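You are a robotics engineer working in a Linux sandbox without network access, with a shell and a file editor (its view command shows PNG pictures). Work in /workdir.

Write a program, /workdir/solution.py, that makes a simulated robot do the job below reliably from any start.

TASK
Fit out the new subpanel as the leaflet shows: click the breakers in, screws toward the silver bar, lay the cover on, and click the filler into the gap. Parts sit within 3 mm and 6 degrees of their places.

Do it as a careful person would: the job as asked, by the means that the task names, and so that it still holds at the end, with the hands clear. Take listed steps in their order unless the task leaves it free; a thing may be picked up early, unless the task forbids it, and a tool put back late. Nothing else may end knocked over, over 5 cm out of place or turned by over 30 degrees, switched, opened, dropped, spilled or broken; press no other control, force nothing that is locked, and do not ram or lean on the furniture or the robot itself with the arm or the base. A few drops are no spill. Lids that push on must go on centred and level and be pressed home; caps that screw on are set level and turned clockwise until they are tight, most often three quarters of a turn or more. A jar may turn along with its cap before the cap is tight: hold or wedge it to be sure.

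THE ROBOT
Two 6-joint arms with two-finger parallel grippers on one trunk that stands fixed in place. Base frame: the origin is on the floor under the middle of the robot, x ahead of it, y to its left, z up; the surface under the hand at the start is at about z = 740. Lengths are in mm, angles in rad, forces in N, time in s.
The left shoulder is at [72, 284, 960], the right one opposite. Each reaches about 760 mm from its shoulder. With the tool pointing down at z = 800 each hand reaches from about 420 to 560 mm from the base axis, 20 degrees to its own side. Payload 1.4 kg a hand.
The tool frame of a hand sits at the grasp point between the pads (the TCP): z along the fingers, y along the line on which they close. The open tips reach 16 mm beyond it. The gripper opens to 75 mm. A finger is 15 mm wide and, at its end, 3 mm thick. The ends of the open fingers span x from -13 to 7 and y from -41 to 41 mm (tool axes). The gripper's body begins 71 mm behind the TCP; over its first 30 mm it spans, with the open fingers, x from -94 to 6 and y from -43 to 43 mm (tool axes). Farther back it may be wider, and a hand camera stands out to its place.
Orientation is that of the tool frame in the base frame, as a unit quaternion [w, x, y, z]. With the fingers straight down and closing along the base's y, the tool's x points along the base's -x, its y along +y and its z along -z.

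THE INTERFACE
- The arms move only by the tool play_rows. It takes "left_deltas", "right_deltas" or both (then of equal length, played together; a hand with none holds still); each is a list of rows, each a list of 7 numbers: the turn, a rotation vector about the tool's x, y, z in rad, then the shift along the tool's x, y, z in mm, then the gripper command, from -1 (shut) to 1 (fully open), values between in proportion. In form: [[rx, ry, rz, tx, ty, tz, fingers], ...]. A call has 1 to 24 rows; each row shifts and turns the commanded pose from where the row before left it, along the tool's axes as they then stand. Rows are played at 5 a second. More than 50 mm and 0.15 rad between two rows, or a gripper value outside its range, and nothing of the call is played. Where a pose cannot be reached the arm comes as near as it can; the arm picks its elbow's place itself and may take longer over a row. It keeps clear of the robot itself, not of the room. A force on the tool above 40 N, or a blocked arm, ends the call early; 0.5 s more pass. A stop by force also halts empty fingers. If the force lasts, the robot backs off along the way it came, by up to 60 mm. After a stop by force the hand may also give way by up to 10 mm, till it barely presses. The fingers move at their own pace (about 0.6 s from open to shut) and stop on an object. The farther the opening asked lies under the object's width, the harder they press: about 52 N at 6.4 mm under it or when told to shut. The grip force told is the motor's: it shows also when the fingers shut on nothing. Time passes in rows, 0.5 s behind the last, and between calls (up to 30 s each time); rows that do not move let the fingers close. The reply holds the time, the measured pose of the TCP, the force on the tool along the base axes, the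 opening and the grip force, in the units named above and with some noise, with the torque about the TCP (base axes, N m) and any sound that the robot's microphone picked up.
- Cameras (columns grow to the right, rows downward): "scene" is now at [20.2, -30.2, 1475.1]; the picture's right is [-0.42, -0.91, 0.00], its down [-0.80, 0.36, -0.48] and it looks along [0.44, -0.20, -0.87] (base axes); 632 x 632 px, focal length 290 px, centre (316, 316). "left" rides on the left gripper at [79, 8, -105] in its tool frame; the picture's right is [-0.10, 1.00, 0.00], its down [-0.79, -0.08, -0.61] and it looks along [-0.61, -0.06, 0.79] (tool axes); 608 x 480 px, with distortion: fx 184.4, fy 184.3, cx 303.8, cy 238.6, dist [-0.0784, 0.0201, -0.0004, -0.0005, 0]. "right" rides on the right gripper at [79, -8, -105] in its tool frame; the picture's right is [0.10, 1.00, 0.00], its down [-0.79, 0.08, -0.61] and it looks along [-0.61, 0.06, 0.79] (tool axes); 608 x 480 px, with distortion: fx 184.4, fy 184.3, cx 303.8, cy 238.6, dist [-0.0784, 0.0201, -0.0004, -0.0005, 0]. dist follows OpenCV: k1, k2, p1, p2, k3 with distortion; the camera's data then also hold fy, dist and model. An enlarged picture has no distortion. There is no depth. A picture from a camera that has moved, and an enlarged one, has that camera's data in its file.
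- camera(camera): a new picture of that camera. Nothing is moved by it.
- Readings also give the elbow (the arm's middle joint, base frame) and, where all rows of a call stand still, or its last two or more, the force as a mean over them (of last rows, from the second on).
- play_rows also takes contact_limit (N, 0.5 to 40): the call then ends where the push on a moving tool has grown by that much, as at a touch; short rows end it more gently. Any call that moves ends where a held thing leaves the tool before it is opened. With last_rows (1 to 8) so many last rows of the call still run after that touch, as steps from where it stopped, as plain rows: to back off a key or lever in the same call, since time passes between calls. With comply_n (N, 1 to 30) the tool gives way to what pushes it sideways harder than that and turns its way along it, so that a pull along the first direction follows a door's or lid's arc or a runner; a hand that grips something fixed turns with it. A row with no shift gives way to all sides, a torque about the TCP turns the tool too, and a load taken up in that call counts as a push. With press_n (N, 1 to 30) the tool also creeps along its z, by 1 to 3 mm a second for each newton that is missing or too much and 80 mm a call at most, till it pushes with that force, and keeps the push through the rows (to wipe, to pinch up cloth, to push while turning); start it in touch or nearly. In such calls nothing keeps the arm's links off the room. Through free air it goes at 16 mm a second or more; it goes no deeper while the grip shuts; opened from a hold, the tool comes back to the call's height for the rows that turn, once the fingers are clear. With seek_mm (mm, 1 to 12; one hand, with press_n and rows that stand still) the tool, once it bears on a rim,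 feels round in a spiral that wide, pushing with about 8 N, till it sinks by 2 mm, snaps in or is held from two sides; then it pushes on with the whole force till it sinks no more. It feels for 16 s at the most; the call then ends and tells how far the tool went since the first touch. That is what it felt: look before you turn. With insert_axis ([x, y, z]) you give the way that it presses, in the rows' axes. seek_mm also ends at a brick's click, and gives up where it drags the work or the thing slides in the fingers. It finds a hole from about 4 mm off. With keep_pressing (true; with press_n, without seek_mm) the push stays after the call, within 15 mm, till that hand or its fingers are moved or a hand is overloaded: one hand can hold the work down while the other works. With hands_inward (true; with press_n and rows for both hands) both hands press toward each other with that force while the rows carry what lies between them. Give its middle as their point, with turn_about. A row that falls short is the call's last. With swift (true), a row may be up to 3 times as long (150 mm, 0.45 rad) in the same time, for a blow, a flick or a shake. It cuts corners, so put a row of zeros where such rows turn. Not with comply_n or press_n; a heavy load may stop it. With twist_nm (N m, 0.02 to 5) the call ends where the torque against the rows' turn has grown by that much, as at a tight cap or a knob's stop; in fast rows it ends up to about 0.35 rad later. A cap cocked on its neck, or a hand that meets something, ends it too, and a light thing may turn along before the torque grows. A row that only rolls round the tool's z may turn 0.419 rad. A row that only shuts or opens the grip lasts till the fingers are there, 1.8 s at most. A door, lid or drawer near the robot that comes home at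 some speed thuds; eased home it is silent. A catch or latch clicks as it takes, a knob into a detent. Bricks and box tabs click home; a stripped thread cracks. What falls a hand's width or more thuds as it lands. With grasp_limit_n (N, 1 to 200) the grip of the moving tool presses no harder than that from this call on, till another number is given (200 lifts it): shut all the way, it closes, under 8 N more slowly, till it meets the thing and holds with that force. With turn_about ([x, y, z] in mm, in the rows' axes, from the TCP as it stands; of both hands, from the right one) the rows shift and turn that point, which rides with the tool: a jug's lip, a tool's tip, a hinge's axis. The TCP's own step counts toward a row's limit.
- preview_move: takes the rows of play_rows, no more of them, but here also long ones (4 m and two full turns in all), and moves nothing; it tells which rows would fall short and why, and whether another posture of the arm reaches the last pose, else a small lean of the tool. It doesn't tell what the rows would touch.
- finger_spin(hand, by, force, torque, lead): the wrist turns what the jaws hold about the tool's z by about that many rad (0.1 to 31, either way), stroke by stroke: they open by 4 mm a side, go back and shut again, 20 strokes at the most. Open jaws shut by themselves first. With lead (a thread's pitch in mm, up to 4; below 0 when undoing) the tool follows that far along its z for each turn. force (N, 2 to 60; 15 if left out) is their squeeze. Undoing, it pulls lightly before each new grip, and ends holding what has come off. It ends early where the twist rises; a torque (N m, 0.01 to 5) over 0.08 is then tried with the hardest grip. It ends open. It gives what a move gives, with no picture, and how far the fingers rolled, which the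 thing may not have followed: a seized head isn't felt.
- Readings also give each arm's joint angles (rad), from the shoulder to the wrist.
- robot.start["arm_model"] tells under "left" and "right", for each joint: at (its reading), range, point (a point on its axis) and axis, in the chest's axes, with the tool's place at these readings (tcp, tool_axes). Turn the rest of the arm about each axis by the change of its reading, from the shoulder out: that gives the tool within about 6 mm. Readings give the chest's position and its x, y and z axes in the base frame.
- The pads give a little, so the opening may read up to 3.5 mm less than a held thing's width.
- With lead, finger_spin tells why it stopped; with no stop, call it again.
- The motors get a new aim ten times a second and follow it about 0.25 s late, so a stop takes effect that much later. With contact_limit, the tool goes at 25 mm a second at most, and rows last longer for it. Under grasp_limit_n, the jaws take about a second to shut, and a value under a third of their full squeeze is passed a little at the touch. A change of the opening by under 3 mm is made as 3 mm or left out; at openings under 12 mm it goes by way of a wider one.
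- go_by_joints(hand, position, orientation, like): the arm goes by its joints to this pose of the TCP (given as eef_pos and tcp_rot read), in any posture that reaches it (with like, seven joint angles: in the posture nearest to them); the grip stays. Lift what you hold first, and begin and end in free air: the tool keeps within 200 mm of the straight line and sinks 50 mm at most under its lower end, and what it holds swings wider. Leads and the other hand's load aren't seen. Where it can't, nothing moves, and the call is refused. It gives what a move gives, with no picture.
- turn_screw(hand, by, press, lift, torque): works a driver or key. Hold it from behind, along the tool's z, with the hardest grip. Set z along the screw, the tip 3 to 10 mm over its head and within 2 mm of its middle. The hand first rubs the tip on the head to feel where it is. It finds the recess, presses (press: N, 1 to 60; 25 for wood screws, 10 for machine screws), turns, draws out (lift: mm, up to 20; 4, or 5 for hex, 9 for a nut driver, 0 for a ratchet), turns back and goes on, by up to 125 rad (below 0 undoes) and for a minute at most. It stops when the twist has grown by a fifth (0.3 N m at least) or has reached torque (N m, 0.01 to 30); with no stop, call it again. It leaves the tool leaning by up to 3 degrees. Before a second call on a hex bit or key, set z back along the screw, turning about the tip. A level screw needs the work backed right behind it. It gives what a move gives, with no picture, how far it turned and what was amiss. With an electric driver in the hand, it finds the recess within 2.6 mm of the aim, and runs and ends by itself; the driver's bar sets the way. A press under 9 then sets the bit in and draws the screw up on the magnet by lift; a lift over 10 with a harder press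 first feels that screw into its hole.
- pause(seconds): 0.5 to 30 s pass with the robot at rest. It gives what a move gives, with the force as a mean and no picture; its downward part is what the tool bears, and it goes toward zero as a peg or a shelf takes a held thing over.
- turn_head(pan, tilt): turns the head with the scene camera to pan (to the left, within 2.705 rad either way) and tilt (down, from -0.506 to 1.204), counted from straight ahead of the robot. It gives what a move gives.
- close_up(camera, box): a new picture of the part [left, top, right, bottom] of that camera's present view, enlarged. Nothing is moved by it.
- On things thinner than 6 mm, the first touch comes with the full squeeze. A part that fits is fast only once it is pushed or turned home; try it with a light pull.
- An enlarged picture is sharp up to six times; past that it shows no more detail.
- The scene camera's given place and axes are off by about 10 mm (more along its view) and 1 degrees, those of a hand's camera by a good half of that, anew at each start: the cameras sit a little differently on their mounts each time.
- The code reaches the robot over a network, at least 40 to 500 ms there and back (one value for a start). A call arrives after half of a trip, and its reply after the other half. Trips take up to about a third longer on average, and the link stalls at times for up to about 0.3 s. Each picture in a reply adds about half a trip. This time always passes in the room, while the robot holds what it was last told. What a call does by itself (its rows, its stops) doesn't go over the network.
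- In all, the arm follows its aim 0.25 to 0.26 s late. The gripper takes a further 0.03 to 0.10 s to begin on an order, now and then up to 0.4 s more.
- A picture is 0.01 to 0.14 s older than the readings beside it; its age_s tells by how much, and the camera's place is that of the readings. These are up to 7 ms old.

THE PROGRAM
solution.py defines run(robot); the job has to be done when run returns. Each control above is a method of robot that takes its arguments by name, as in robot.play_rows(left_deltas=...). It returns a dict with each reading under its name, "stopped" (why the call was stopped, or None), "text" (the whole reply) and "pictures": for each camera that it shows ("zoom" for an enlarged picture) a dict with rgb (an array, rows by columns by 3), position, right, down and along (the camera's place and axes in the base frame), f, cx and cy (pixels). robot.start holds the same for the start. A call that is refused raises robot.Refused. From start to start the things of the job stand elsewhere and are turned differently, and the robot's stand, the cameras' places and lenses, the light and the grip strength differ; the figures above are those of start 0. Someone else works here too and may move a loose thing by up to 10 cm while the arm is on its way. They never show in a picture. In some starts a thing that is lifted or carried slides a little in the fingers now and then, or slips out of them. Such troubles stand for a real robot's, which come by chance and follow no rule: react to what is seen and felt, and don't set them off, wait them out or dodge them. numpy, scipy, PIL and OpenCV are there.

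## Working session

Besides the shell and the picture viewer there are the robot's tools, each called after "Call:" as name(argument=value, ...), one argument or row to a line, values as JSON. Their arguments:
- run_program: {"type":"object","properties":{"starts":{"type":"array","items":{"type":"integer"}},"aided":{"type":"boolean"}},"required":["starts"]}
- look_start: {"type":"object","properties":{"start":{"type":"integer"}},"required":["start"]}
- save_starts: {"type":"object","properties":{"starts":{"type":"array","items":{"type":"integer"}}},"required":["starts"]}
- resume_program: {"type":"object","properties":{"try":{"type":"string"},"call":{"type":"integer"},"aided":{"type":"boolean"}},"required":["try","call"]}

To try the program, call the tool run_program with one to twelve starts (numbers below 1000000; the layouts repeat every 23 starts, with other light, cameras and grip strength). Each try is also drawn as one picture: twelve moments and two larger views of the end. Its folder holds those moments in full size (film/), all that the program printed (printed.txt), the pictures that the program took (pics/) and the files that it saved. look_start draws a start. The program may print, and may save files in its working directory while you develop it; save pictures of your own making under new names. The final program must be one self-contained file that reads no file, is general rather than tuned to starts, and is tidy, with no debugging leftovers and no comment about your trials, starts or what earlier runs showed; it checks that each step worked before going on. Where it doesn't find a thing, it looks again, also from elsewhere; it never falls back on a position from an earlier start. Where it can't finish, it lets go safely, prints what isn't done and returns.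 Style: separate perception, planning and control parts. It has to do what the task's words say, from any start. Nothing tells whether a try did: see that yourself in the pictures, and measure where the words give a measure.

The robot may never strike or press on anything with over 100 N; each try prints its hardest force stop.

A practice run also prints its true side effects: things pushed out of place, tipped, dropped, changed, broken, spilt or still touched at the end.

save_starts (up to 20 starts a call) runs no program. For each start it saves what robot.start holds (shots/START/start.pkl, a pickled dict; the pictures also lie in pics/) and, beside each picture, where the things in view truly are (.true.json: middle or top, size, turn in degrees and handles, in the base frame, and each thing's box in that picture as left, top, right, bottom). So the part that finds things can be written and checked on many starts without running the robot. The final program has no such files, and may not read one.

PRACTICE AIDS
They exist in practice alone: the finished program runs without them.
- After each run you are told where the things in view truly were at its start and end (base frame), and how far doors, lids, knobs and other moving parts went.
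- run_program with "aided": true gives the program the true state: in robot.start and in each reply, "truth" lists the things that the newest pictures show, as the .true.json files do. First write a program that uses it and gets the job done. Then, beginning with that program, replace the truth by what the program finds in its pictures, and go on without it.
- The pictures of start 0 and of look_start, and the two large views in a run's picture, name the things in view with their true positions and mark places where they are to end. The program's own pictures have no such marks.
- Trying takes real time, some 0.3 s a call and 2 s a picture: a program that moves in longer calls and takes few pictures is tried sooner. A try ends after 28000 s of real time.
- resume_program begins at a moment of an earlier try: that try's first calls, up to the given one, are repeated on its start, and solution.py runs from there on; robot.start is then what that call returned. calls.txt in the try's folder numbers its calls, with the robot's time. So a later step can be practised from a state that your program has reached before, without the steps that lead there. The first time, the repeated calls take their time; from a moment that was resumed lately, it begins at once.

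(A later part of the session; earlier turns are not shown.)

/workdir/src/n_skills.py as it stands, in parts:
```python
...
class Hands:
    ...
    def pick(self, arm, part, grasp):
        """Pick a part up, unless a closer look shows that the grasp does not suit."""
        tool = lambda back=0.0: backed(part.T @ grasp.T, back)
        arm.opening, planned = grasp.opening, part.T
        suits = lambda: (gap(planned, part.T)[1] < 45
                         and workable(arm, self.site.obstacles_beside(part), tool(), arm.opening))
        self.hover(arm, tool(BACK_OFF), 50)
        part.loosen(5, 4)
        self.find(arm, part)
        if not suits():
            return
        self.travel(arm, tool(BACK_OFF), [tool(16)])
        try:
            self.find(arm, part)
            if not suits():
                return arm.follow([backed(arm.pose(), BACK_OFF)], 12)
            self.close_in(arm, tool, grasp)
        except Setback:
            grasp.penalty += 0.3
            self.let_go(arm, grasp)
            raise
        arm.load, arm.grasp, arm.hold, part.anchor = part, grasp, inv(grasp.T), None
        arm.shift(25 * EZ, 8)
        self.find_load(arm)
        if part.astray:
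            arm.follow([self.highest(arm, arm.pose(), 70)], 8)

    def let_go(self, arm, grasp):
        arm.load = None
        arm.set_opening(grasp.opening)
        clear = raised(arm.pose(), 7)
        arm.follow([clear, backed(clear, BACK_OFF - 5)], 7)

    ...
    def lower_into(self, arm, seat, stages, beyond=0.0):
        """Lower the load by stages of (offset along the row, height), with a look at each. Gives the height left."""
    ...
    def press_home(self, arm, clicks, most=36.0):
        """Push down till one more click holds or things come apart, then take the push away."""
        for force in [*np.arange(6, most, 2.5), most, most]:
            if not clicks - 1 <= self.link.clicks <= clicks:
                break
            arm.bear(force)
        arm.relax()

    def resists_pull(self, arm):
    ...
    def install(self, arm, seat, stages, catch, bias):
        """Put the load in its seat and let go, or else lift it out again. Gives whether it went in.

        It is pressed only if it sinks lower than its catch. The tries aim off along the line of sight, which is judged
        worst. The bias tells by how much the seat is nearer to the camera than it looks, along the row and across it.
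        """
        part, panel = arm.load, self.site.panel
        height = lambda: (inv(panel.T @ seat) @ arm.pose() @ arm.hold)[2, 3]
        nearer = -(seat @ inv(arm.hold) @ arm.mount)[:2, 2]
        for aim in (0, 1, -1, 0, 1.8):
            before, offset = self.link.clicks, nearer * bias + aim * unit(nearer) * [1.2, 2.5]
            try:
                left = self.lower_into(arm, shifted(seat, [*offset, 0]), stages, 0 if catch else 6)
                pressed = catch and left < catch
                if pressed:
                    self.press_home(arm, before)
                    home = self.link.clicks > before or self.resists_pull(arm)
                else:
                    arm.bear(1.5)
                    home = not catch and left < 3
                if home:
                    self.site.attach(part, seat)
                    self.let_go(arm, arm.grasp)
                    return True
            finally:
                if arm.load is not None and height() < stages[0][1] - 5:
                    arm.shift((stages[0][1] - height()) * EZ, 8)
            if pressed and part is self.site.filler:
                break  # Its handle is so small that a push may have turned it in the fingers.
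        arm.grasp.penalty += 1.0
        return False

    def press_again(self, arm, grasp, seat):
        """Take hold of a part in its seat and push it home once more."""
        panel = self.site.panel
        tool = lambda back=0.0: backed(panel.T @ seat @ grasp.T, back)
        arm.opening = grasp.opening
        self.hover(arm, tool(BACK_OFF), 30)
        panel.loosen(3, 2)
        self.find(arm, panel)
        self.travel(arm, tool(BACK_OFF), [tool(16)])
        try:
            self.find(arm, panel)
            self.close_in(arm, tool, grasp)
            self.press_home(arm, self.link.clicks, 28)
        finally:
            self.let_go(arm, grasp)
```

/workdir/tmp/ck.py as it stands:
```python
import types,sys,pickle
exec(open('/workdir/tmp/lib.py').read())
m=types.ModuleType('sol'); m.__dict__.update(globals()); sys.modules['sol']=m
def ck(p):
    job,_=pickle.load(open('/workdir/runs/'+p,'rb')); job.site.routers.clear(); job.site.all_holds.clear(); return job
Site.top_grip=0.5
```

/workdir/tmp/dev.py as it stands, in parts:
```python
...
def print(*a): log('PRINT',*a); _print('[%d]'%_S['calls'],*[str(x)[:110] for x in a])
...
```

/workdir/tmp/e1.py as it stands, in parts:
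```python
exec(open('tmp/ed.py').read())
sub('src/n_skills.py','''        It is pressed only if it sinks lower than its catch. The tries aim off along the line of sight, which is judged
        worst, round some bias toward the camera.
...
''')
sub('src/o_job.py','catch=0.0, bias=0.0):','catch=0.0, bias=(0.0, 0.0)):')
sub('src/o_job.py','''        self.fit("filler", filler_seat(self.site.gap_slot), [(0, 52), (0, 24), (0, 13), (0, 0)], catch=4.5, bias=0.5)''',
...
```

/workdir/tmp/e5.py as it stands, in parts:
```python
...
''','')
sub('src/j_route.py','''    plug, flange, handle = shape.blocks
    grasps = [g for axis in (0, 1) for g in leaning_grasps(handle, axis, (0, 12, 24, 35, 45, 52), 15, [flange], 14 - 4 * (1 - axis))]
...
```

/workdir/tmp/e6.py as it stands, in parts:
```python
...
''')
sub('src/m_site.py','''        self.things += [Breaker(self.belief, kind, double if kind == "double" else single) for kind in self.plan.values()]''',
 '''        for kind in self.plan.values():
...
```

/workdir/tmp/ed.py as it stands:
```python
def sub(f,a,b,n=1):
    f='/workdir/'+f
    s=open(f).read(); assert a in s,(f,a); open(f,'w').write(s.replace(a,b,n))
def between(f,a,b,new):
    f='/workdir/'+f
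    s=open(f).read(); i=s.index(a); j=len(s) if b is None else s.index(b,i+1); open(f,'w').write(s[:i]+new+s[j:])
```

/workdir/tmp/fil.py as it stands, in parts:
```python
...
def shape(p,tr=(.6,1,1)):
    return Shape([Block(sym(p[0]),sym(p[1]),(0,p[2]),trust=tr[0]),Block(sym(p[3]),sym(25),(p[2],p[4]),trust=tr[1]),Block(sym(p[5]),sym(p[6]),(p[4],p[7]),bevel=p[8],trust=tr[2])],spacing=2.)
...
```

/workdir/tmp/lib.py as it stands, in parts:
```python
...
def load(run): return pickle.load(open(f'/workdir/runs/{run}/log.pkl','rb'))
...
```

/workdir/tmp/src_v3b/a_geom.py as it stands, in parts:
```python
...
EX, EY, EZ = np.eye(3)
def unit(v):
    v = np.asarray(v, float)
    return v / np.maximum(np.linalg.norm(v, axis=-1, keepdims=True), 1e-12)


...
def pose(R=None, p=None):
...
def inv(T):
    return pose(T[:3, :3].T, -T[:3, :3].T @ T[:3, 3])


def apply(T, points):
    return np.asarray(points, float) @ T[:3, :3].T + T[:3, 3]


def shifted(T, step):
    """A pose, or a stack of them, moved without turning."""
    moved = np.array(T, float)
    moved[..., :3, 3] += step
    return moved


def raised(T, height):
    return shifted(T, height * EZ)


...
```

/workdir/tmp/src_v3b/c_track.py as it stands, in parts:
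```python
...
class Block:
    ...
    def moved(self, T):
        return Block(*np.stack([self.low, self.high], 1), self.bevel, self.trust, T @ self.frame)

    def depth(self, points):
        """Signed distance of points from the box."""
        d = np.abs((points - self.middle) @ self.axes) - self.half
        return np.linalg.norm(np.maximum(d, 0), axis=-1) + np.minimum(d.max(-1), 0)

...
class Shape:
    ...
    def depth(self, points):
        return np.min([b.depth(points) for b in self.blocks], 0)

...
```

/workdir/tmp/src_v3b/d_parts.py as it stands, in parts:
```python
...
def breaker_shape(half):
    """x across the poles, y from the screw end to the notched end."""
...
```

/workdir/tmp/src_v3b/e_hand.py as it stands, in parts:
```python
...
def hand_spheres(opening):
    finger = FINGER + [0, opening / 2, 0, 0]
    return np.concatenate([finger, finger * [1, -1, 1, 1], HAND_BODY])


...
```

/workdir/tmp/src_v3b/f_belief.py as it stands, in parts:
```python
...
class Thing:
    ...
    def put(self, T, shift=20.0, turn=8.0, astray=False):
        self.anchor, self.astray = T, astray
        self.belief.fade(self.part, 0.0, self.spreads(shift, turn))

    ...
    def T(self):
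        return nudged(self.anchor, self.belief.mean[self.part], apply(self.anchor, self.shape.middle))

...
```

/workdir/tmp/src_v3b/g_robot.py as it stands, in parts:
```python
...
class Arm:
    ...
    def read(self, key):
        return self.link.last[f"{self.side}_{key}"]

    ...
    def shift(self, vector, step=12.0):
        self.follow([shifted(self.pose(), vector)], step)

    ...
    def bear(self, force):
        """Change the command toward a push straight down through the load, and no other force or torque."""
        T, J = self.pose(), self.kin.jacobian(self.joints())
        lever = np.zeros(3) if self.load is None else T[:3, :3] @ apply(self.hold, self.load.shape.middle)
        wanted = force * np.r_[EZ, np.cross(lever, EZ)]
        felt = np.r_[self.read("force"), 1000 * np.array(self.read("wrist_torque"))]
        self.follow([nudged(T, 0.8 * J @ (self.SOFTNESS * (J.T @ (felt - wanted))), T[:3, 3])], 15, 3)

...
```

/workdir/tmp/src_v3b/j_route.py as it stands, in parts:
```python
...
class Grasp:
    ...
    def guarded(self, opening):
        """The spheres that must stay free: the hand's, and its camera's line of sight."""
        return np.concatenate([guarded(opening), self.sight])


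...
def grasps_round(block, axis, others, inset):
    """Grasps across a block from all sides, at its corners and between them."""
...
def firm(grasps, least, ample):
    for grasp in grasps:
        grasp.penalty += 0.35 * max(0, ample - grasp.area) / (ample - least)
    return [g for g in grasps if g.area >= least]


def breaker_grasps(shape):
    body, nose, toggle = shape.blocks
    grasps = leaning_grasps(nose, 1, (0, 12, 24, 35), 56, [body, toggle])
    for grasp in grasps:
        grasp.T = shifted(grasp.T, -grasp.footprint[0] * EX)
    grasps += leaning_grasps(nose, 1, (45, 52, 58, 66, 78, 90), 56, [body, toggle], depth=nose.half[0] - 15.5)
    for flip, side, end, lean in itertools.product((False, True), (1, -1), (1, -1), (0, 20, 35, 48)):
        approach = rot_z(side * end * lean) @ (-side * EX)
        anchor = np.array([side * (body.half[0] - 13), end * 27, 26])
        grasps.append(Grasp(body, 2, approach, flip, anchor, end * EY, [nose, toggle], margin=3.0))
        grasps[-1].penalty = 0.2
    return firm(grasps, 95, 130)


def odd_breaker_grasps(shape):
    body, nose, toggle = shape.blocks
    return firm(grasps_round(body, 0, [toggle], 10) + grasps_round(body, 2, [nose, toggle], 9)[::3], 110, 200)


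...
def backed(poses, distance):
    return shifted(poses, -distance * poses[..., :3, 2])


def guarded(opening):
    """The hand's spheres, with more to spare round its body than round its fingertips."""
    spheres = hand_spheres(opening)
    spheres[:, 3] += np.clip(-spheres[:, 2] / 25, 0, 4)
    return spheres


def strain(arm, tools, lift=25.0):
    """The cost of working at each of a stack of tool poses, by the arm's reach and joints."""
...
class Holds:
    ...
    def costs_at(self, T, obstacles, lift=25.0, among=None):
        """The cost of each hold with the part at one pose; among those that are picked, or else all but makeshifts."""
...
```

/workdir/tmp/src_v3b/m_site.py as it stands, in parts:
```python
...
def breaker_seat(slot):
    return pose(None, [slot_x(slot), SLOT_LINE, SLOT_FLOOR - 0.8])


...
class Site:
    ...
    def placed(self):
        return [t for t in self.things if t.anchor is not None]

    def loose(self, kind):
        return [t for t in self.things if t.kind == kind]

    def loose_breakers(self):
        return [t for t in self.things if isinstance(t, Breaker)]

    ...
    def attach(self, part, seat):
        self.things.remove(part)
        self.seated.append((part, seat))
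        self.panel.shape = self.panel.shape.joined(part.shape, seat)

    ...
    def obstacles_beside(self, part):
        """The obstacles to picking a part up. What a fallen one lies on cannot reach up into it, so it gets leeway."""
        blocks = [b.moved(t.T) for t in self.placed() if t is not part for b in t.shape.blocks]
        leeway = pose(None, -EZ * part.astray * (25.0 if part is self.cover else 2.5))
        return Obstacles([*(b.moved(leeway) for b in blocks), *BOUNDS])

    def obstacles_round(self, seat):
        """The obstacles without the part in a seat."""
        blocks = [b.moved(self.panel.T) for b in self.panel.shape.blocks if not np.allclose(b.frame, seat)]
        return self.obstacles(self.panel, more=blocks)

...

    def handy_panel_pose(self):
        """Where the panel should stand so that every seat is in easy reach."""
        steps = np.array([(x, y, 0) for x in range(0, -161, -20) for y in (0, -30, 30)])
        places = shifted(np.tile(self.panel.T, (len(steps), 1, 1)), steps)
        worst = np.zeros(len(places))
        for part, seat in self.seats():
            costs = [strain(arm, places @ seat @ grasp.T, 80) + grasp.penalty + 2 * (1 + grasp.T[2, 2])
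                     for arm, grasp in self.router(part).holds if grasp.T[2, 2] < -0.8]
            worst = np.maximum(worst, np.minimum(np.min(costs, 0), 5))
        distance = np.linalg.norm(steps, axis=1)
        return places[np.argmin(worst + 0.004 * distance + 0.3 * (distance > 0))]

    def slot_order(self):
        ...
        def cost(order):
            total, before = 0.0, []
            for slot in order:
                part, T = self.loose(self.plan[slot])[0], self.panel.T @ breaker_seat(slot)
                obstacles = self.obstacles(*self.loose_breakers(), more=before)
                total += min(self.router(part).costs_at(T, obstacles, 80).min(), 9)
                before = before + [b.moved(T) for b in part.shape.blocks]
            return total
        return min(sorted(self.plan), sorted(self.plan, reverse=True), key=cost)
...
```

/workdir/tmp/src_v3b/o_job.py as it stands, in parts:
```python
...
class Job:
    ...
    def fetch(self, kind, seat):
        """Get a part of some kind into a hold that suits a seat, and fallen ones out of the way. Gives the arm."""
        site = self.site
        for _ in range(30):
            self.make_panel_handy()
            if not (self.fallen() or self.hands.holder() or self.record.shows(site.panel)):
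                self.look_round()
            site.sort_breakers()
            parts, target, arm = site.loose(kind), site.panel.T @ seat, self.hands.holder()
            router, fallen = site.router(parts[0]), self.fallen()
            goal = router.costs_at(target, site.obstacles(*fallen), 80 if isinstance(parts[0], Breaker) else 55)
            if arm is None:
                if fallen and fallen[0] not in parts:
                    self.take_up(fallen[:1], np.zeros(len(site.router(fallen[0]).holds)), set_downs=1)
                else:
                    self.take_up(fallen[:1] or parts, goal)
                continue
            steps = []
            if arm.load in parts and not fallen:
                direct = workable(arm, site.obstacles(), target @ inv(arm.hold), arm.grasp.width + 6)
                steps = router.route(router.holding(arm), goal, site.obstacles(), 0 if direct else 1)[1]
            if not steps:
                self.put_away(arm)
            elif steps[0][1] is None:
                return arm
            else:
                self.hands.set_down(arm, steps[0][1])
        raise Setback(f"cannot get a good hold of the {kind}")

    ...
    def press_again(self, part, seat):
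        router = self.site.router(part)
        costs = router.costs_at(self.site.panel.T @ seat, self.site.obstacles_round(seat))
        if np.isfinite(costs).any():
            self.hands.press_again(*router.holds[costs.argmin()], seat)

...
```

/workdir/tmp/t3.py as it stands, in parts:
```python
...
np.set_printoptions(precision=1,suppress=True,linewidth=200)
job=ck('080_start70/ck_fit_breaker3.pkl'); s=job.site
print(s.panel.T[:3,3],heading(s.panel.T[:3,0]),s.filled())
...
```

```bash
cd /workdir && cat > tmp/t1.py <<'P'
exec(open('/workdir/tmp/ck.py').read())
np.set_printoptions(precision=1,suppress=True,linewidth=200)
for h in (12.6,25.2):
    for g in breaker_grasps(breaker_shape(h)):
        d=g.T[:3,2]
        print(h,'w%.0f'%g.width,'lean %.0f'%np.degrees(np.arccos(-d[2])),'area',g.area,'foot',g.footprint,'tcp',g.T[:3,3],'pen %.2f'%g.penalty, 'xdir',g.T[:3,0])
P
python tmp/t1.py | awk 'NR<=200' | cut -c1-140 | awk '{k=$1" "$2" "$4" "$6; if(!(k in s)){s[k]=1; print}}'
```

```text
12.6 w42 lean 35 area 106 foot [-0.6  0.  59. ] tcp [-2.7  0.  69.5] pen 0.24 xdir [-0.8  0.  -0.6]
12.6 w42 lean 24 area 109 foot [ 0.4  0.  59. ] tcp [-1.7  0.  69.7] pen 0.21 xdir [-0.9  0.  -0.4]
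12.6 w42 lean 12 area 118 foot [ 1.9  0.  59. ] tcp [-1.   0.  69.3] pen 0.12 xdir [-1.   0.  -0.2]
12.6 w42 lean 0 area 139 foot [ 3.9  0.  59. ] tcp [-0.9  0.  68.2] pen 0.00 xdir [-1.  0.  0.]
12.6 w42 lean 12 area 138 foot [ 3.4  0.  59. ] tcp [ 1.6  0.  68.3] pen 0.00 xdir [-1.   0.   0.2]
12.6 w42 lean 24 area 138 foot [ 3.4  0.  59. ] tcp [ 3.4  0.  67.8] pen 0.00 xdir [-0.9  0.   0.4]
12.6 w42 lean 35 area 142 foot [ 3.4  0.  59. ] tcp [ 4.8  0.  66.8] pen 0.00 xdir [-0.8  0.   0.6]
12.6 w42 lean 35 area 145 foot [-3.1  0.  59. ] tcp [-5.1  0.  66.8] pen 0.00 xdir [ 0.8 -0.   0.6]
12.6 w42 lean 24 area 139 foot [-3.1  0.  59. ] tcp [-3.7  0.  67.8] pen 0.00 xdir [ 0.9 -0.   0.4]
12.6 w42 lean 0 area 149 foot [-3.6  0.  59. ] tcp [ 0.6  0.  68.2] pen 0.00 xdir [1. 0. 0.]
12.6 w42 lean 12 area 119 foot [-1.6  0.  59. ] tcp [ 0.7  0.  69.3] pen 0.11 xdir [ 1.   0.  -0.2]
12.6 w42 lean 24 area 108 foot [-0.1  0.  59. ] tcp [ 1.4  0.  69.7] pen 0.22 xdir [ 0.9  0.  -0.4]
12.6 w42 lean 35 area 107 foot [ 0.4  0.  59. ] tcp [ 2.9  0.  69.5] pen 0.23 xdir [ 0.8  0.  -0.6]
12.6 w42 lean 90 area 209 foot [-3.1  0.  58.5] tcp [-7.1  0.  61.2] pen 0.00 xdir [-0.  0. -1.]
12.6 w42 lean 78 area 176 foot [-2.1  0.  58.5] tcp [-6.3  0.  63.9] pen 0.00 xdir [-0.2  0.  -1. ]
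12.6 w42 lean 66 area 145 foot [-2.1  0.  58.5] tcp [-5.3  0.  66.1] pen 0.00 xdir [-0.4  0.  -0.9]
12.6 w42 lean 58 area 130 foot [-1.6  0.  58.5] tcp [-4.4  0.  67.4] pen 0.00 xdir [-0.5  0.  -0.8]
12.6 w42 lean 52 area 118 foot [-0.6  0.  59. ] tcp [-3.7  0.  68.1] pen 0.12 xdir [-0.6  0.  -0.8]
12.6 w42 lean 45 area 105 foot [ 0.4  0.  59. ] tcp [-2.9  0.  68.8] pen 0.25 xdir [-0.7  0.  -0.7]
12.6 w42 lean 45 area 171 foot [ 1.9  0.  59. ] tcp [ 7.1  0.  65.5] pen 0.00 xdir [-0.7  0.   0.7]
12.6 w42 lean 52 area 166 foot [ 2.4  0.  59. ] tcp [ 7.4  0.  65.4] pen 0.00 xdir [-0.6  0.   0.8]
12.6 w42 lean 58 area 152 foot [ 2.4  0.  59. ] tcp [ 7.6  0.  65.8] pen 0.00 xdir [-0.5  0.   0.8]
12.6 w42 lean 66 area 113 foot [ 3.4  0.  59. ] tcp [ 7.7  0.  67.9] pen 0.17 xdir [-0.4  0.   0.9]
12.6 w42 lean 66 area 114 foot [-3.6  0.  59. ] tcp [-7.7  0.  67.9] pen 0.16 xdir [ 0.4 -0.   0.9]
12.6 w42 lean 58 area 156 foot [-2.6  0.  58.5] tcp [-7.6  0.  65.8] pen 0.00 xdir [ 0.5 -0.   0.8]
12.6 w42 lean 52 area 168 foot [-2.1  0.  59. ] tcp [-7.4  0.  65.4] pen 0.00 xdir [ 0.6 -0.   0.8]
12.6 w42 lean 45 area 104 foot [-0.1  0.  59. ] tcp [ 2.9  0.  68.8] pen 0.26 xdir [ 0.7  0.  -0.7]
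12.6 w42 lean 52 area 117 foot [ 0.9  0.  58.5] tcp [ 3.7  0.  68.1] pen 0.13 xdir [ 0.6  0.  -0.8]
12.6 w42 lean 58 area 129 foot [ 1.9  0.  58.5] tcp [ 4.4  0.  67.4] pen 0.01 xdir [ 0.5  0.  -0.8]
12.6 w42 lean 66 area 146 foot [ 1.9  0.  58.5] tcp [ 5.3  0.  66.1] pen 0.00 xdir [ 0.4  0.  -0.9]
12.6 w42 lean 78 area 174 foot [ 2.4  0.  58.5] tcp [ 6.3  0.  63.9] pen 0.00 xdir [ 0.2  0.  -1. ]
12.6 w52 lean 90 area 231 foot [ 3.9 31.  26. ] tcp [ 9.6 32.  26. ] pen 0.20 xdir [ 0. -1.  0.]
12.6 w52 lean 90 area 197 foot [ 3.4 31.  26. ] tcp [ 8.  36.2 26. ] pen 0.20 xdir [ 0.3 -0.9  0. ]
12.6 w52 lean 90 area 180 foot [ 2.9 31.  26. ] tcp [ 6.1 38.6 26. ] pen 0.20 xdir [ 0.6 -0.8  0. ]
12.6 w52 lean 90 area 166 foot [ 2.4 31.  26. ] tcp [ 4.1 39.9 26. ] pen 0.20 xdir [ 0.7 -0.7  0. ]
12.6 w52 lean 90 area 145 foot [  3.9 -32.   26. ] tcp [ 10.  -38.6  26. ] pen 0.20 xdir [-0.3 -0.9  0. ]
12.6 w52 lean 90 area 196 foot [  2.9 -31.5  26. ] tcp [  9.5 -36.4  26. ] pen 0.20 xdir [-0.6 -0.8  0. ]
12.6 w52 lean 90 area 202 foot [  2.9 -31.   26. ] tcp [  8.5 -36.8  26. ] pen 0.20 xdir [-0.7 -0.7  0. ]
12.6 w52 lean 90 area 147 foot [-4.1 31.5 26. ] tcp [-10.   38.6  26. ] pen 0.20 xdir [ 0.3  0.9 -0. ]
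12.6 w52 lean 90 area 198 foot [-3.1 31.5 26. ] tcp [-9.5 36.4 26. ] pen 0.20 xdir [ 0.6  0.8 -0. ]
12.6 w52 lean 90 area 203 foot [-3.1 31.5 26. ] tcp [-8.5 36.8 26. ] pen 0.20 xdir [ 0.7  0.7 -0. ]
12.6 w52 lean 90 area 200 foot [ -3.1 -31.   26. ] tcp [ -8.  -36.2  26. ] pen 0.20 xdir [-0.3  0.9  0. ]
25.2 w42 lean 35 area 104 foot [-1.2  0.  59. ] tcp [-2.1  0.  69.5] pen 0.26 xdir [-0.8  0.  -0.6]
25.2 w42 lean 24 area 108 foot [ 0.3  0.  59. ] tcp [-1.6  0.  69.7] pen 0.22 xdir [-0.9  0.  -0.4]
25.2 w42 lean 12 area 119 foot [ 1.8  0.  59. ] tcp [-0.9  0.  69.3] pen 0.11 xdir [-1.   0.  -0.2]
25.2 w42 lean 0 area 148 foot [ 4.3  0.  59. ] tcp [-1.3  0.  68.2] pen 0.00 xdir [-1.  0.  0.]
25.2 w42 lean 12 area 149 foot [ 6.3  0.  59. ] tcp [-1.3  0.  68.3] pen 0.00 xdir [-1.   0.   0.2]
25.2 w42 lean 24 area 183 foot [ 9.3  0.  59. ] tcp [-2.5  0.  67.8] pen 0.00 xdir [-0.9  0.   0.4]
25.2 w42 lean 35 area 225 foot [ 9.3  0.  59. ] tcp [-1.1  0.  66.8] pen 0.00 xdir [-0.8  0.   0.6]
25.2 w42 lean 35 area 227 foot [-9.7  0.  59. ] tcp [ 1.5  0.  66.8] pen 0.00 xdir [ 0.8 -0.   0.6]
25.2 w42 lean 24 area 179 foot [-9.7  0.  59. ] tcp [ 2.9  0.  67.8] pen 0.00 xdir [ 0.9 -0.   0.4]
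25.2 w42 lean 12 area 148 foot [-6.2  0.  59. ] tcp [ 1.2  0.  68.3] pen 0.00 xdir [ 1.  -0.   0.2]
25.2 w42 lean 0 area 142 foot [-4.2  0.  59. ] tcp [ 1.2  0.  68.2] pen 0.00 xdir [1. 0. 0.]
25.2 w42 lean 12 area 120 foot [-2.2  0.  59. ] tcp [ 1.3  0.  69.3] pen 0.10 xdir [ 1.   0.  -0.2]
25.2 w42 lean 24 area 109 foot [-0.2  0.  59. ] tcp [ 1.5  0.  69.7] pen 0.21 xdir [ 0.9  0.  -0.4]
25.2 w42 lean 35 area 106 foot [ 0.8  0.  59. ] tcp [ 2.5  0.  69.5] pen 0.24 xdir [ 0.8  0.  -0.6]
25.2 w42 lean 90 area 209 foot [-15.7   0.   58.5] tcp [-19.7   0.   61.2] pen 0.00 xdir [-0.  0. -1.]
25.2 w42 lean 78 area 179 foot [-14.7   0.   58.5] tcp [-18.6   0.   63.9] pen 0.00 xdir [-0.2  0.  -1. ]
25.2 w42 lean 66 area 149 foot [-14.2   0.   58.5] tcp [-16.8   0.   66.1] pen 0.00 xdir [-0.4  0.  -0.9]
25.2 w42 lean 58 area 130 foot [-12.7   0.   58.5] tcp [-15.1   0.   67.4] pen 0.00 xdir [-0.5  0.  -0.8]
25.2 w42 lean 52 area 118 foot [-11.2   0.   58.5] tcp [-13.7   0.   68.1] pen 0.12 xdir [-0.6  0.  -0.8]
25.2 w42 lean 45 area 115 foot [-9.2  0.  58.5] tcp [-11.8   0.   68.8] pen 0.15 xdir [-0.7  0.  -0.7]
25.2 w42 lean 45 area 204 foot [12.8  0.  59. ] tcp [16.1  0.  65.5] pen 0.00 xdir [-0.7  0.   0.7]
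25.2 w42 lean 52 area 188 foot [13.3  0.  59. ] tcp [17.4  0.  65.7] pen 0.00 xdir [-0.6  0.   0.8]
25.2 w42 lean 58 area 148 foot [14.3  0.  59. ] tcp [18.3  0.  67. ] pen 0.00 xdir [-0.5  0.   0.8]
25.2 w42 lean 66 area 107 foot [15.3  0.  59.5] tcp [19.2  0.  68.7] pen 0.23 xdir [-0.4  0.   0.9]
25.2 w42 lean 66 area 110 foot [-15.7   0.   59.5] tcp [-19.2   0.   68.7] pen 0.20 xdir [ 0.4 -0.   0.9]
25.2 w42 lean 58 area 152 foot [-14.7   0.   59. ] tcp [-18.3   0.   67. ] pen 0.00 xdir [ 0.5 -0.   0.8]
25.2 w42 lean 52 area 192 foot [-13.2   0.   59. ] tcp [-17.4   0.   65.7] pen 0.00 xdir [ 0.6 -0.   0.8]
25.2 w42 lean 45 area 208 foot [-12.7   0.   59. ] tcp [-16.1   0.   65.5] pen 0.00 xdir [ 0.7 -0.   0.7]
25.2 w42 lean 45 area 107 foot [ 8.8  0.  59. ] tcp [11.8  0.  68.8] pen 0.23 xdir [ 0.7  0.  -0.7]
25.2 w42 lean 52 area 117 foot [10.8  0.  59. ] tcp [13.7  0.  68.1] pen 0.13 xdir [ 0.6  0.  -0.8]
25.2 w42 lean 66 area 150 foot [13.8  0.  58.5] tcp [16.8  0.  66.1] pen 0.00 xdir [ 0.4  0.  -0.9]
25.2 w42 lean 78 area 175 foot [14.8  0.  58.5] tcp [18.6  0.  63.9] pen 0.00 xdir [ 0.2  0.  -1. ]
25.2 w52 lean 90 area 230 foot [16.3 31.  26. ] tcp [22.2 32.  26. ] pen 0.20 xdir [ 0. -1.  0.]
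25.2 w52 lean 90 area 195 foot [15.8 31.  26. ] tcp [20.6 36.2 26. ] pen 0.20 xdir [ 0.3 -0.9  0. ]
25.2 w52 lean 90 area 178 foot [15.3 31.  26. ] tcp [18.7 38.6 26. ] pen 0.20 xdir [ 0.6 -0.8  0. ]
25.2 w52 lean 90 area 167 foot [14.8 31.  26. ] tcp [16.7 39.9 26. ] pen 0.20 xdir [ 0.7 -0.7  0. ]
25.2 w52 lean 90 area 142 foot [ 16.3 -32.   26. ] tcp [ 22.6 -38.6  26. ] pen 0.20 xdir [-0.3 -0.9  0. ]
25.2 w52 lean 90 area 194 foot [ 15.8 -31.5  26. ] tcp [ 22.1 -36.4  26. ] pen 0.20 xdir [-0.6 -0.8  0. ]
25.2 w52 lean 90 area 199 foot [ 15.3 -31.   26. ] tcp [ 21.1 -36.8  26. ] pen 0.20 xdir [-0.7 -0.7  0. ]
25.2 w52 lean 90 area 147 foot [-16.7  31.5  26. ] tcp [-22.6  38.6  26. ] pen 0.20 xdir [ 0.3  0.9 -0. ]
25.2 w52 lean 90 area 198 foot [-15.7  31.5  26. ] tcp [-22.1  36.4  26. ] pen 0.20 xdir [ 0.6  0.8 -0. ]
25.2 w52 lean 90 area 203 foot [-15.7  31.5  26. ] tcp [-21.1  36.8  26. ] pen 0.20 xdir [ 0.7  0.7 -0. ]
25.2 w52 lean 90 area 231 foot [-16.7 -31.   26. ] tcp [-22.2 -32.   26. ] pen 0.20 xdir [0. 1. 0.]
25.2 w52 lean 90 area 200 foot [-15.7 -31.   26. ] tcp [-20.6 -36.2  26. ] pen 0.20 xdir [-0.3  0.9  0. ]
25.2 w52 lean 90 area 180 foot [-15.2 -31.   26. ] tcp [-18.7 -38.6  26. ] pen 0.20 xdir [-0.6  0.8  0. ]
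25.2 w52 lean 90 area 166 foot [-15.2 -31.5  26. ] tcp [-16.7 -39.9  26. ] pen 0.20 xdir [-0.7  0.7  0. ]
```

```bash
cd /workdir && python - <<'P'
exec(open('tmp/ed.py').read())
between('src/n_skills.py','''        part, panel = arm.load, self.site.panel
        height = lambda: (inv(panel.T @ seat)''','''    def press_again''','''        part, panel = arm.load, self.site.panel
        height = lambda: (inv(panel.T @ seat) @ arm.pose() @ arm.hold)[2, 3]
        nearer = -(seat @ inv(arm.hold) @ arm.mount)[:2, 2]
        # The filler's handle is so small that one vain push may turn it in the fingers.
        pushes = 1 if part is self.site.filler else 2
        for aim in (0, 1, -1, 0, 1.8):
            before, offset, pressed = self.link.clicks, nearer * bias + aim * unit(nearer) * [1.2, 2.5], False
            try:
                left = self.lower_into(arm, shifted(seat, [*offset, 0]), stages, 0 if catch else 6)
                pressed = bool(catch and left < catch)
                if pressed:
                    self.press_home(arm, before)
                    home = self.link.clicks > before or self.resists_pull(arm)
                else:
                    arm.bear(1.5)
                    home = not catch and left < 3
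                if home:
                    self.site.attach(part, seat)
                    self.let_go(arm, arm.grasp)
                    return True
            finally:
                if arm.load is not None:
                    arm.grasp.penalty += 0.7 if pressed else 0.2
                    if height() < stages[0][1] - 5:
                        arm.shift((stages[0][1] - height()) * EZ, 8)
            pushes -= pressed
            if not pushes:
                break
        return False

''')
sub('src/m_site.py','''    def handy_panel_pose(self):''','''    def seat_costs(self, part, seat, obstacles, lift):
        """The cost of each hold for putting a part into a seat. One that is far off its middle presses it askew."""
        router = self.router(part)
        askew = [0.25 * max(abs(grasp.T[0, 3]) - 8, 0) for _, grasp in router.holds]
        return router.costs_at(self.panel.T @ seat, obstacles, lift) + askew

    def handy_panel_pose(self):''')
sub('src/m_site.py','''                part, T = self.loose(self.plan[slot])[0], self.panel.T @ breaker_seat(slot)
                obstacles = self.obstacles(*self.loose_breakers(), more=before)
                total += min(self.router(part).costs_at(T, obstacles, 80).min(), 9)
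                before = before + [b.moved(T) for b in part.shape.blocks]
''','''                part, seat = self.loose(self.plan[slot])[0], breaker_seat(slot)
                obstacles = self.obstacles(*self.loose_breakers(), more=before)
                total += min(self.seat_costs(part, seat, obstacles, 80).min(), 9)
                before = before + [b.moved(self.panel.T @ seat) for b in part.shape.blocks]
''')
sub('src/o_job.py','''            goal = router.costs_at(target, site.obstacles(*fallen), 80 if isinstance(parts[0], Breaker) else 55)''','''            goal = site.seat_costs(parts[0], seat, site.obstacles(*fallen), 80 if isinstance(parts[0], Breaker) else 55)''')
sub('src/o_job.py','''        router = self.site.router(part)
        costs = router.costs_at(self.site.panel.T @ seat, self.site.obstacles_round(seat))
        if np.isfinite(costs).any():
            self.hands.press_again(*router.holds[costs.argmin()], seat)''','''        costs = self.site.seat_costs(part, seat, self.site.obstacles_round(seat), 25)
        if np.isfinite(costs).any():
            self.hands.press_again(*self.site.router(part).holds[costs.argmin()], seat)''')
sub('src/j_route.py','margin=3.0','margin=4.5')
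sub('src/n_skills.py','grasp.penalty += 0.3\n            self.let_go','grasp.penalty += 0.5\n            self.let_go')
P
cat > tmp/t2.py <<'P'
exec(open('/workdir/tmp/ck.py').read())
np.set_printoptions(precision=1,suppress=True,linewidth=200)
job=ck('080_start70/ck_fit_breaker3.pkl'); s=job.site
P0,T=pickle.load(open('/workdir/tmp/stuck70.pkl','rb'))
print(P0,s.panel.T, [(p.kind,x[:3,3]) for p,x in s.seated])
print('in panel frame',inv(P0)@T)
s.panel.put(P0,1,1); part=s.loose('twenty')[0]; part.put(T,1,1,astray=True) if False else part.put(T,astray=True)
print(part.middle,part.astray)
grasps=s.router(part).grasps+odd_breaker_grasps(part.shape)
ob=s.obstacles_beside(part)
rows=[]
for arm in s.arms:
  for g in grasps:
    tool=(part.T@g.T)[None]
    if tool[0,2,2]>=-0.2: continue
    st=strain(arm,tool)[0]
    wide,shut=g.guarded(g.opening),g.guarded(g.width)
    room=[ob.room(backed(tool,d),wide)[0] for d in (0,17,35)]+[ob.room(raised(tool,h),shut)[0]+.5 for h in (0,12,30)]
    bare=ob.room(tool,hand_spheres(g.width+6))[0]
    rows.append((min(room),arm.side,st,bare,g.width,g.area,tool[0,:3,2],tool[0,:3,0],np.array(room)))
rows.sort(key=lambda r:-r[0])
for r in rows[:14]: print(*[np.round(x,1) if not isinstance(x,str) else x for x in r])
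print('--- reachable')
for r in [r for r in rows if np.isfinite(r[2])][:14]: print(*[np.round(x,1) if not isinstance(x,str) else x for x in r])
P
python tmp/t2.py
```

```text
[[  0.1  -1.    0.  551. ]
 [  1.    0.1   0.  -38. ]
 [  0.    0.    1.  740. ]
 [  0.    0.    0.    1. ]] [[  0.1  -1.    0.  515. ]
 [  1.    0.1   0.    0.1]
 [  0.    0.    1.  740. ]
 [  0.    0.    0.    1. ]] [('twenty', array([114.3,  15. ,  16.2])), ('fifteen', array([88.9, 15. , 16.2])), ('fifteen', array([63.5, 15. , 16.2])), ('twenty', array([12.7, 15. , 16.2])), ('ground fault', array([-12.7,  15. ,  16.2])), ('fifteen', array([-38.1,  15. ,  16.2]))]
in panel frame [[ -0.    0.2  -1.  -70.8]
 [  0.    1.    0.2  35. ]
 [  1.   -0.   -0.   41.6]
 [  0.    0.    0.    1. ]]
[ 501.3 -142.3  780.6] True
1.8 left inf 5.6 52.0 152 [-0.6  0.2 -0.8] [ 0.8 -0.2 -0.6] [ 1.8  6.3  9.4  7.9 14.2 21. ]
1.8 right inf 5.6 52.0 152 [-0.6  0.2 -0.8] [ 0.8 -0.2 -0.6] [ 1.8  6.3  9.4  7.9 14.2 21. ]
-0.3 left inf 4.9 52.0 111 [-0.3  0.1 -0.9] [ 0.9 -0.2 -0.3] [-0.3  4.7  7.7  7.2 12.7 18. ]
-0.3 right inf 4.9 52.0 111 [-0.3  0.1 -0.9] [ 0.9 -0.2 -0.3] [-0.3  4.7  7.7  7.2 12.7 18. ]
-0.6 left 0.1 0.8 52.0 152 [ 0.6 -0.1 -0.8] [-0.8  0.2 -0.6] [-0.6  1.   0.8  0.8  0.9 16.1]
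-0.6 right 0.0 0.8 52.0 152 [ 0.6 -0.1 -0.8] [-0.8  0.2 -0.6] [-0.6  1.   0.8  0.8  0.9 16.1]
-0.9 left inf 2.9 52.0 202 [ 0.  0. -1.] [-1.   0.3 -0. ] [-0.9  5.5 11.9  4.9 11.7 19. ]
-0.9 right inf 2.9 52.0 202 [ 0.  0. -1.] [-1.   0.3 -0. ] [-0.9  5.5 11.9  4.9 11.7 19. ]
-2.3 left inf 3.5 52.0 171 [-0.5  0.2 -0.8] [ 0.8 -0.2 -0.6] [-2.3  2.5  5.7  4.7 11.4 18.4]
-2.3 right inf 3.5 52.0 171 [-0.5  0.2 -0.8] [ 0.8 -0.2 -0.6] [-2.3  2.5  5.7  4.7 11.4 18.4]
-2.6 left inf -1.1 52.0 111 [ 0.3 -0.1 -0.9] [-0.9  0.3 -0.3] [-2.6 -2.5 -0.1 -1.1  0.1  9.9]
-2.6 right 0.0 -1.1 52.0 111 [ 0.3 -0.1 -0.9] [-0.9  0.3 -0.3] [-2.6 -2.5 -0.1 -1.1  0.1  9.9]
-4.8 left inf -4.1 52.0 172 [ 0.3 -0.1 -1. ] [ 0.9 -0.3  0.3] [-4.5 -2.4  8.5 -4.8 -2.2 11. ]
-4.8 right inf -4.1 52.0 172 [ 0.3 -0.1 -1. ] [ 0.9 -0.3  0.3] [-4.5 -2.4  8.5 -4.8 -2.2 11. ]
--- reachable
-0.6 left 0.1 0.8 52.0 152 [ 0.6 -0.1 -0.8] [-0.8  0.2 -0.6] [-0.6  1.   0.8  0.8  0.9 16.1]
-0.6 right 0.0 0.8 52.0 152 [ 0.6 -0.1 -0.8] [-0.8  0.2 -0.6] [-0.6  1.   0.8  0.8  0.9 16.1]
-2.6 right 0.0 -1.1 52.0 111 [ 0.3 -0.1 -0.9] [-0.9  0.3 -0.3] [-2.6 -2.5 -0.1 -1.1  0.1  9.9]
-4.9 left 0.0 -3.9 52.0 177 [ 0.7 -0.2 -0.7] [-0.6  0.2 -0.7] [-4.7 -3.2 -1.9 -4.9 -3.2  4.9]
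-4.9 right 0.0 -3.9 52.0 177 [ 0.7 -0.2 -0.7] [-0.6  0.2 -0.7] [-4.7 -3.2 -1.9 -4.9 -3.2  4.9]
-5.0 right 0.0 -5.1 42.0 152 [ 0.1  0.5 -0.8] [-0.2 -0.8 -0.6] [-5.  -3.8 -1.6 -4.7 -1.1  8. ]
-5.2 right 0.0 -4.9 42.0 113 [ 0.1  0.4 -0.9] [-0.2 -0.9 -0.4] [-4.5 -3.6 -1.  -5.2 -1.7  5.8]
-5.3 right 0.0 -4.7 42.0 166 [ 0.2  0.6 -0.8] [-0.2 -0.7 -0.6] [-4.3 -2.9 -1.7 -5.3 -2.5  7.4]
-6.1 left 0.0 -5.0 52.0 211 [ 0.8 -0.2 -0.6] [-0.6  0.2 -0.8] [-5.3 -3.5 -2.4 -6.1 -0.9  3.2]
-6.1 right 0.0 -5.0 52.0 211 [ 0.8 -0.2 -0.6] [-0.6  0.2 -0.8] [-5.3 -3.5 -2.4 -6.1 -0.9  3.2]
-6.3 right 0.1 -5.3 42.0 129 [ 0.1  0.5 -0.8] [0.2 0.8 0.6] [-5.2 -3.4 -1.7 -6.3 -4.1 -0.5]
-6.5 left 0.1 -5.5 52.0 171 [ 0.6 -0.1 -0.8] [-0.8  0.2 -0.6] [-6.5 -3.7 -2.2 -5.6 -2.9 11.1]
-6.5 right 0.0 -5.5 52.0 171 [ 0.6 -0.1 -0.8] [-0.8  0.2 -0.6] [-6.5 -3.7 -2.2 -5.6 -2.9 11.1]
-6.7 right 0.4 -5.7 42.0 174 [ 0.1  0.2 -1. ] [0.3 0.9 0.2] [-6.7 -4.6  2.1 -5.8 -2.7  4.2]
```

```bash
cd /workdir && cat > tmp/t3.py <<'P'
exec(open('/workdir/tmp/ck.py').read())
import time
np.set_printoptions(precision=1,suppress=True,linewidth=200)
job=ck('080_start70/ck_fit_breaker3.pkl'); s=job.site
P0,T=pickle.load(open('/workdir/tmp/stuck70.pkl','rb'))
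s.panel.put(P0,1,1); part=s.loose('twenty')[0]; part.put(T,astray=True)
body,nose,toggle=part.shape.blocks
t0=time.time()
grasps=firm(grasps_round(body,2,[nose,toggle],9),90,200)+firm(grasps_round(nose,1,[body,toggle],5),70,200)
print(len(grasps),time.time()-t0)
ob=s.obstacles_beside(part)
blocks=[b.moved(t.T) for t in s.placed() if t is not part for b in t.shape.blocks]
for spare in (13,9):
  rows=[]
  for arm in s.arms[1:]:
   for g in grasps:
    tool=(part.T@g.T)[None]
    if tool[0,2,2]>=-0.2: continue
    st=strain(arm,tool)[0]
    if not np.isfinite(st): continue
    wide,shut=g.guarded(g.width+spare),g.guarded(g.width)
    room=[ob.room(backed(tool,d),wide)[0] for d in (0,17,35)]+[ob.room(raised(tool,h),shut)[0]+.5 for h in (0,12,30)]
    c=apply(tool[0],wide[:,:3]); d=np.array([b.depth(c+[0,0,2.5])-wide[:,3] for b in blocks]); i,j=np.unravel_index(d.argmin(),d.shape)
    rows.append((min(room),st,g.width,g.area,tool[0,:3,2],tool[0,:3,0],np.array(room),'blk',i,'sph',wide[j]))
  rows.sort(key=lambda r:-r[0])
  print('spare',spare)
  for r in rows[:8]: print(*[np.round(x,1) if not isinstance(x,str) else x for x in r])
P
python tmp/t3.py
```

```text
92 0.12543416023254395
spare 13
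-0.6 0.0 52.0 152 [ 0.6 -0.1 -0.8] [-0.8  0.2 -0.6] [-0.6  1.   0.8  0.8  0.9 16.1] blk 2 sph [  1.9 -38.6 -23.    7.1]
-4.7 0.1 42.0 70 [ 0.2  0.6 -0.8] [0.2 0.8 0.6] [-4.7 -2.7  5.1 -4.1 -2.9  9.3] blk 3 sph [-20.4 -31.3  -8.    4.1]
-4.9 0.1 42.0 81 [ 0.2  0.6 -0.8] [0.2 0.8 0.6] [-4.9 -2.9  3.8 -4.7 -2.9  8. ] blk 3 sph [ -7.  -33.6 -23.    7.1]
-4.9 0.0 42.0 71 [ 0.2  0.8 -0.6] [-0.1 -0.5 -0.8] [-4.7 -3.3 -2.1 -4.9 -0.2 10.3] blk 3 sph [  1.9  33.6 -23.    7.1]
-5.2 0.3 42.0 86 [ 0.1  0.3 -0.9] [0.2 0.9 0.3] [-5.2 -0.9  8.2 -4.7 -1.5 12. ] blk 3 sph [-19.3 -32.  -15.    5.1]
-6.0 0.0 52.0 165 [ 0.8 -0.2 -0.6] [-0.6  0.2 -0.8] [-5.3 -3.5 -2.2 -6.  -0.1  6.6] blk 2 sph [  1.9 -38.6 -23.    7.1]
-6.1 0.0 52.0 211 [ 0.8 -0.2 -0.6] [-0.6  0.2 -0.8] [-5.3 -3.5 -2.4 -6.1 -0.9  3.2] blk 2 sph [  1.9 -38.6 -23.    7.1]
-6.6 0.1 42.0 89 [ 0.2  0.8 -0.6] [0.1 0.5 0.8] [-5.9 -3.1 -2.  -6.6 -4.7 -1.3] blk 3 sph [  1.9 -33.6 -23.    7.1]
spare 9
-0.3 0.0 52.0 152 [ 0.6 -0.1 -0.8] [-0.8  0.2 -0.6] [-0.3  1.3  1.2  0.8  0.9 16.1] blk 2 sph [  1.9 -36.6 -23.    7.1]
-4.3 0.1 42.0 70 [ 0.2  0.6 -0.8] [0.2 0.8 0.6] [-4.3 -3.1  5.  -4.1 -2.9  9.3] blk 3 sph [-20.4 -29.3  -8.    4.1]
-5.0 0.0 42.0 71 [ 0.2  0.8 -0.6] [-0.1 -0.5 -0.8] [-5.  -3.1 -2.  -4.9 -0.2 10.3] blk 3 sph [  1.9  31.6 -23.    7.1]
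-5.0 0.1 42.0 81 [ 0.2  0.6 -0.8] [0.2 0.8 0.6] [-5.  -3.   3.6 -4.7 -2.9  8. ] blk 3 sph [ -7.  -31.6 -23.    7.1]
-5.6 0.3 42.0 86 [ 0.1  0.3 -0.9] [0.2 0.9 0.3] [-5.6 -1.3  8.3 -4.7 -1.5 12. ] blk 3 sph [-19.3 -30.  -15.    5.1]
-6.0 0.0 52.0 165 [ 0.8 -0.2 -0.6] [-0.6  0.2 -0.8] [-5.7 -3.8 -1.8 -6.  -0.1  6.6] blk 2 sph [  1.9 -36.6 -23.    7.1]
-6.1 0.0 52.0 211 [ 0.8 -0.2 -0.6] [-0.6  0.2 -0.8] [-5.7 -3.9 -2.  -6.1 -0.9  3.2] blk 2 sph [  1.9 -36.6 -23.    7.1]
-6.3 0.0 42.0 137 [ 0.2  0.8 -0.6] [-0.1 -0.5 -0.8] [-6.3 -3.7 -2.2 -5.9 -2.3  3.7] blk 3 sph [  0.   33.5 -32.    9.3]
```

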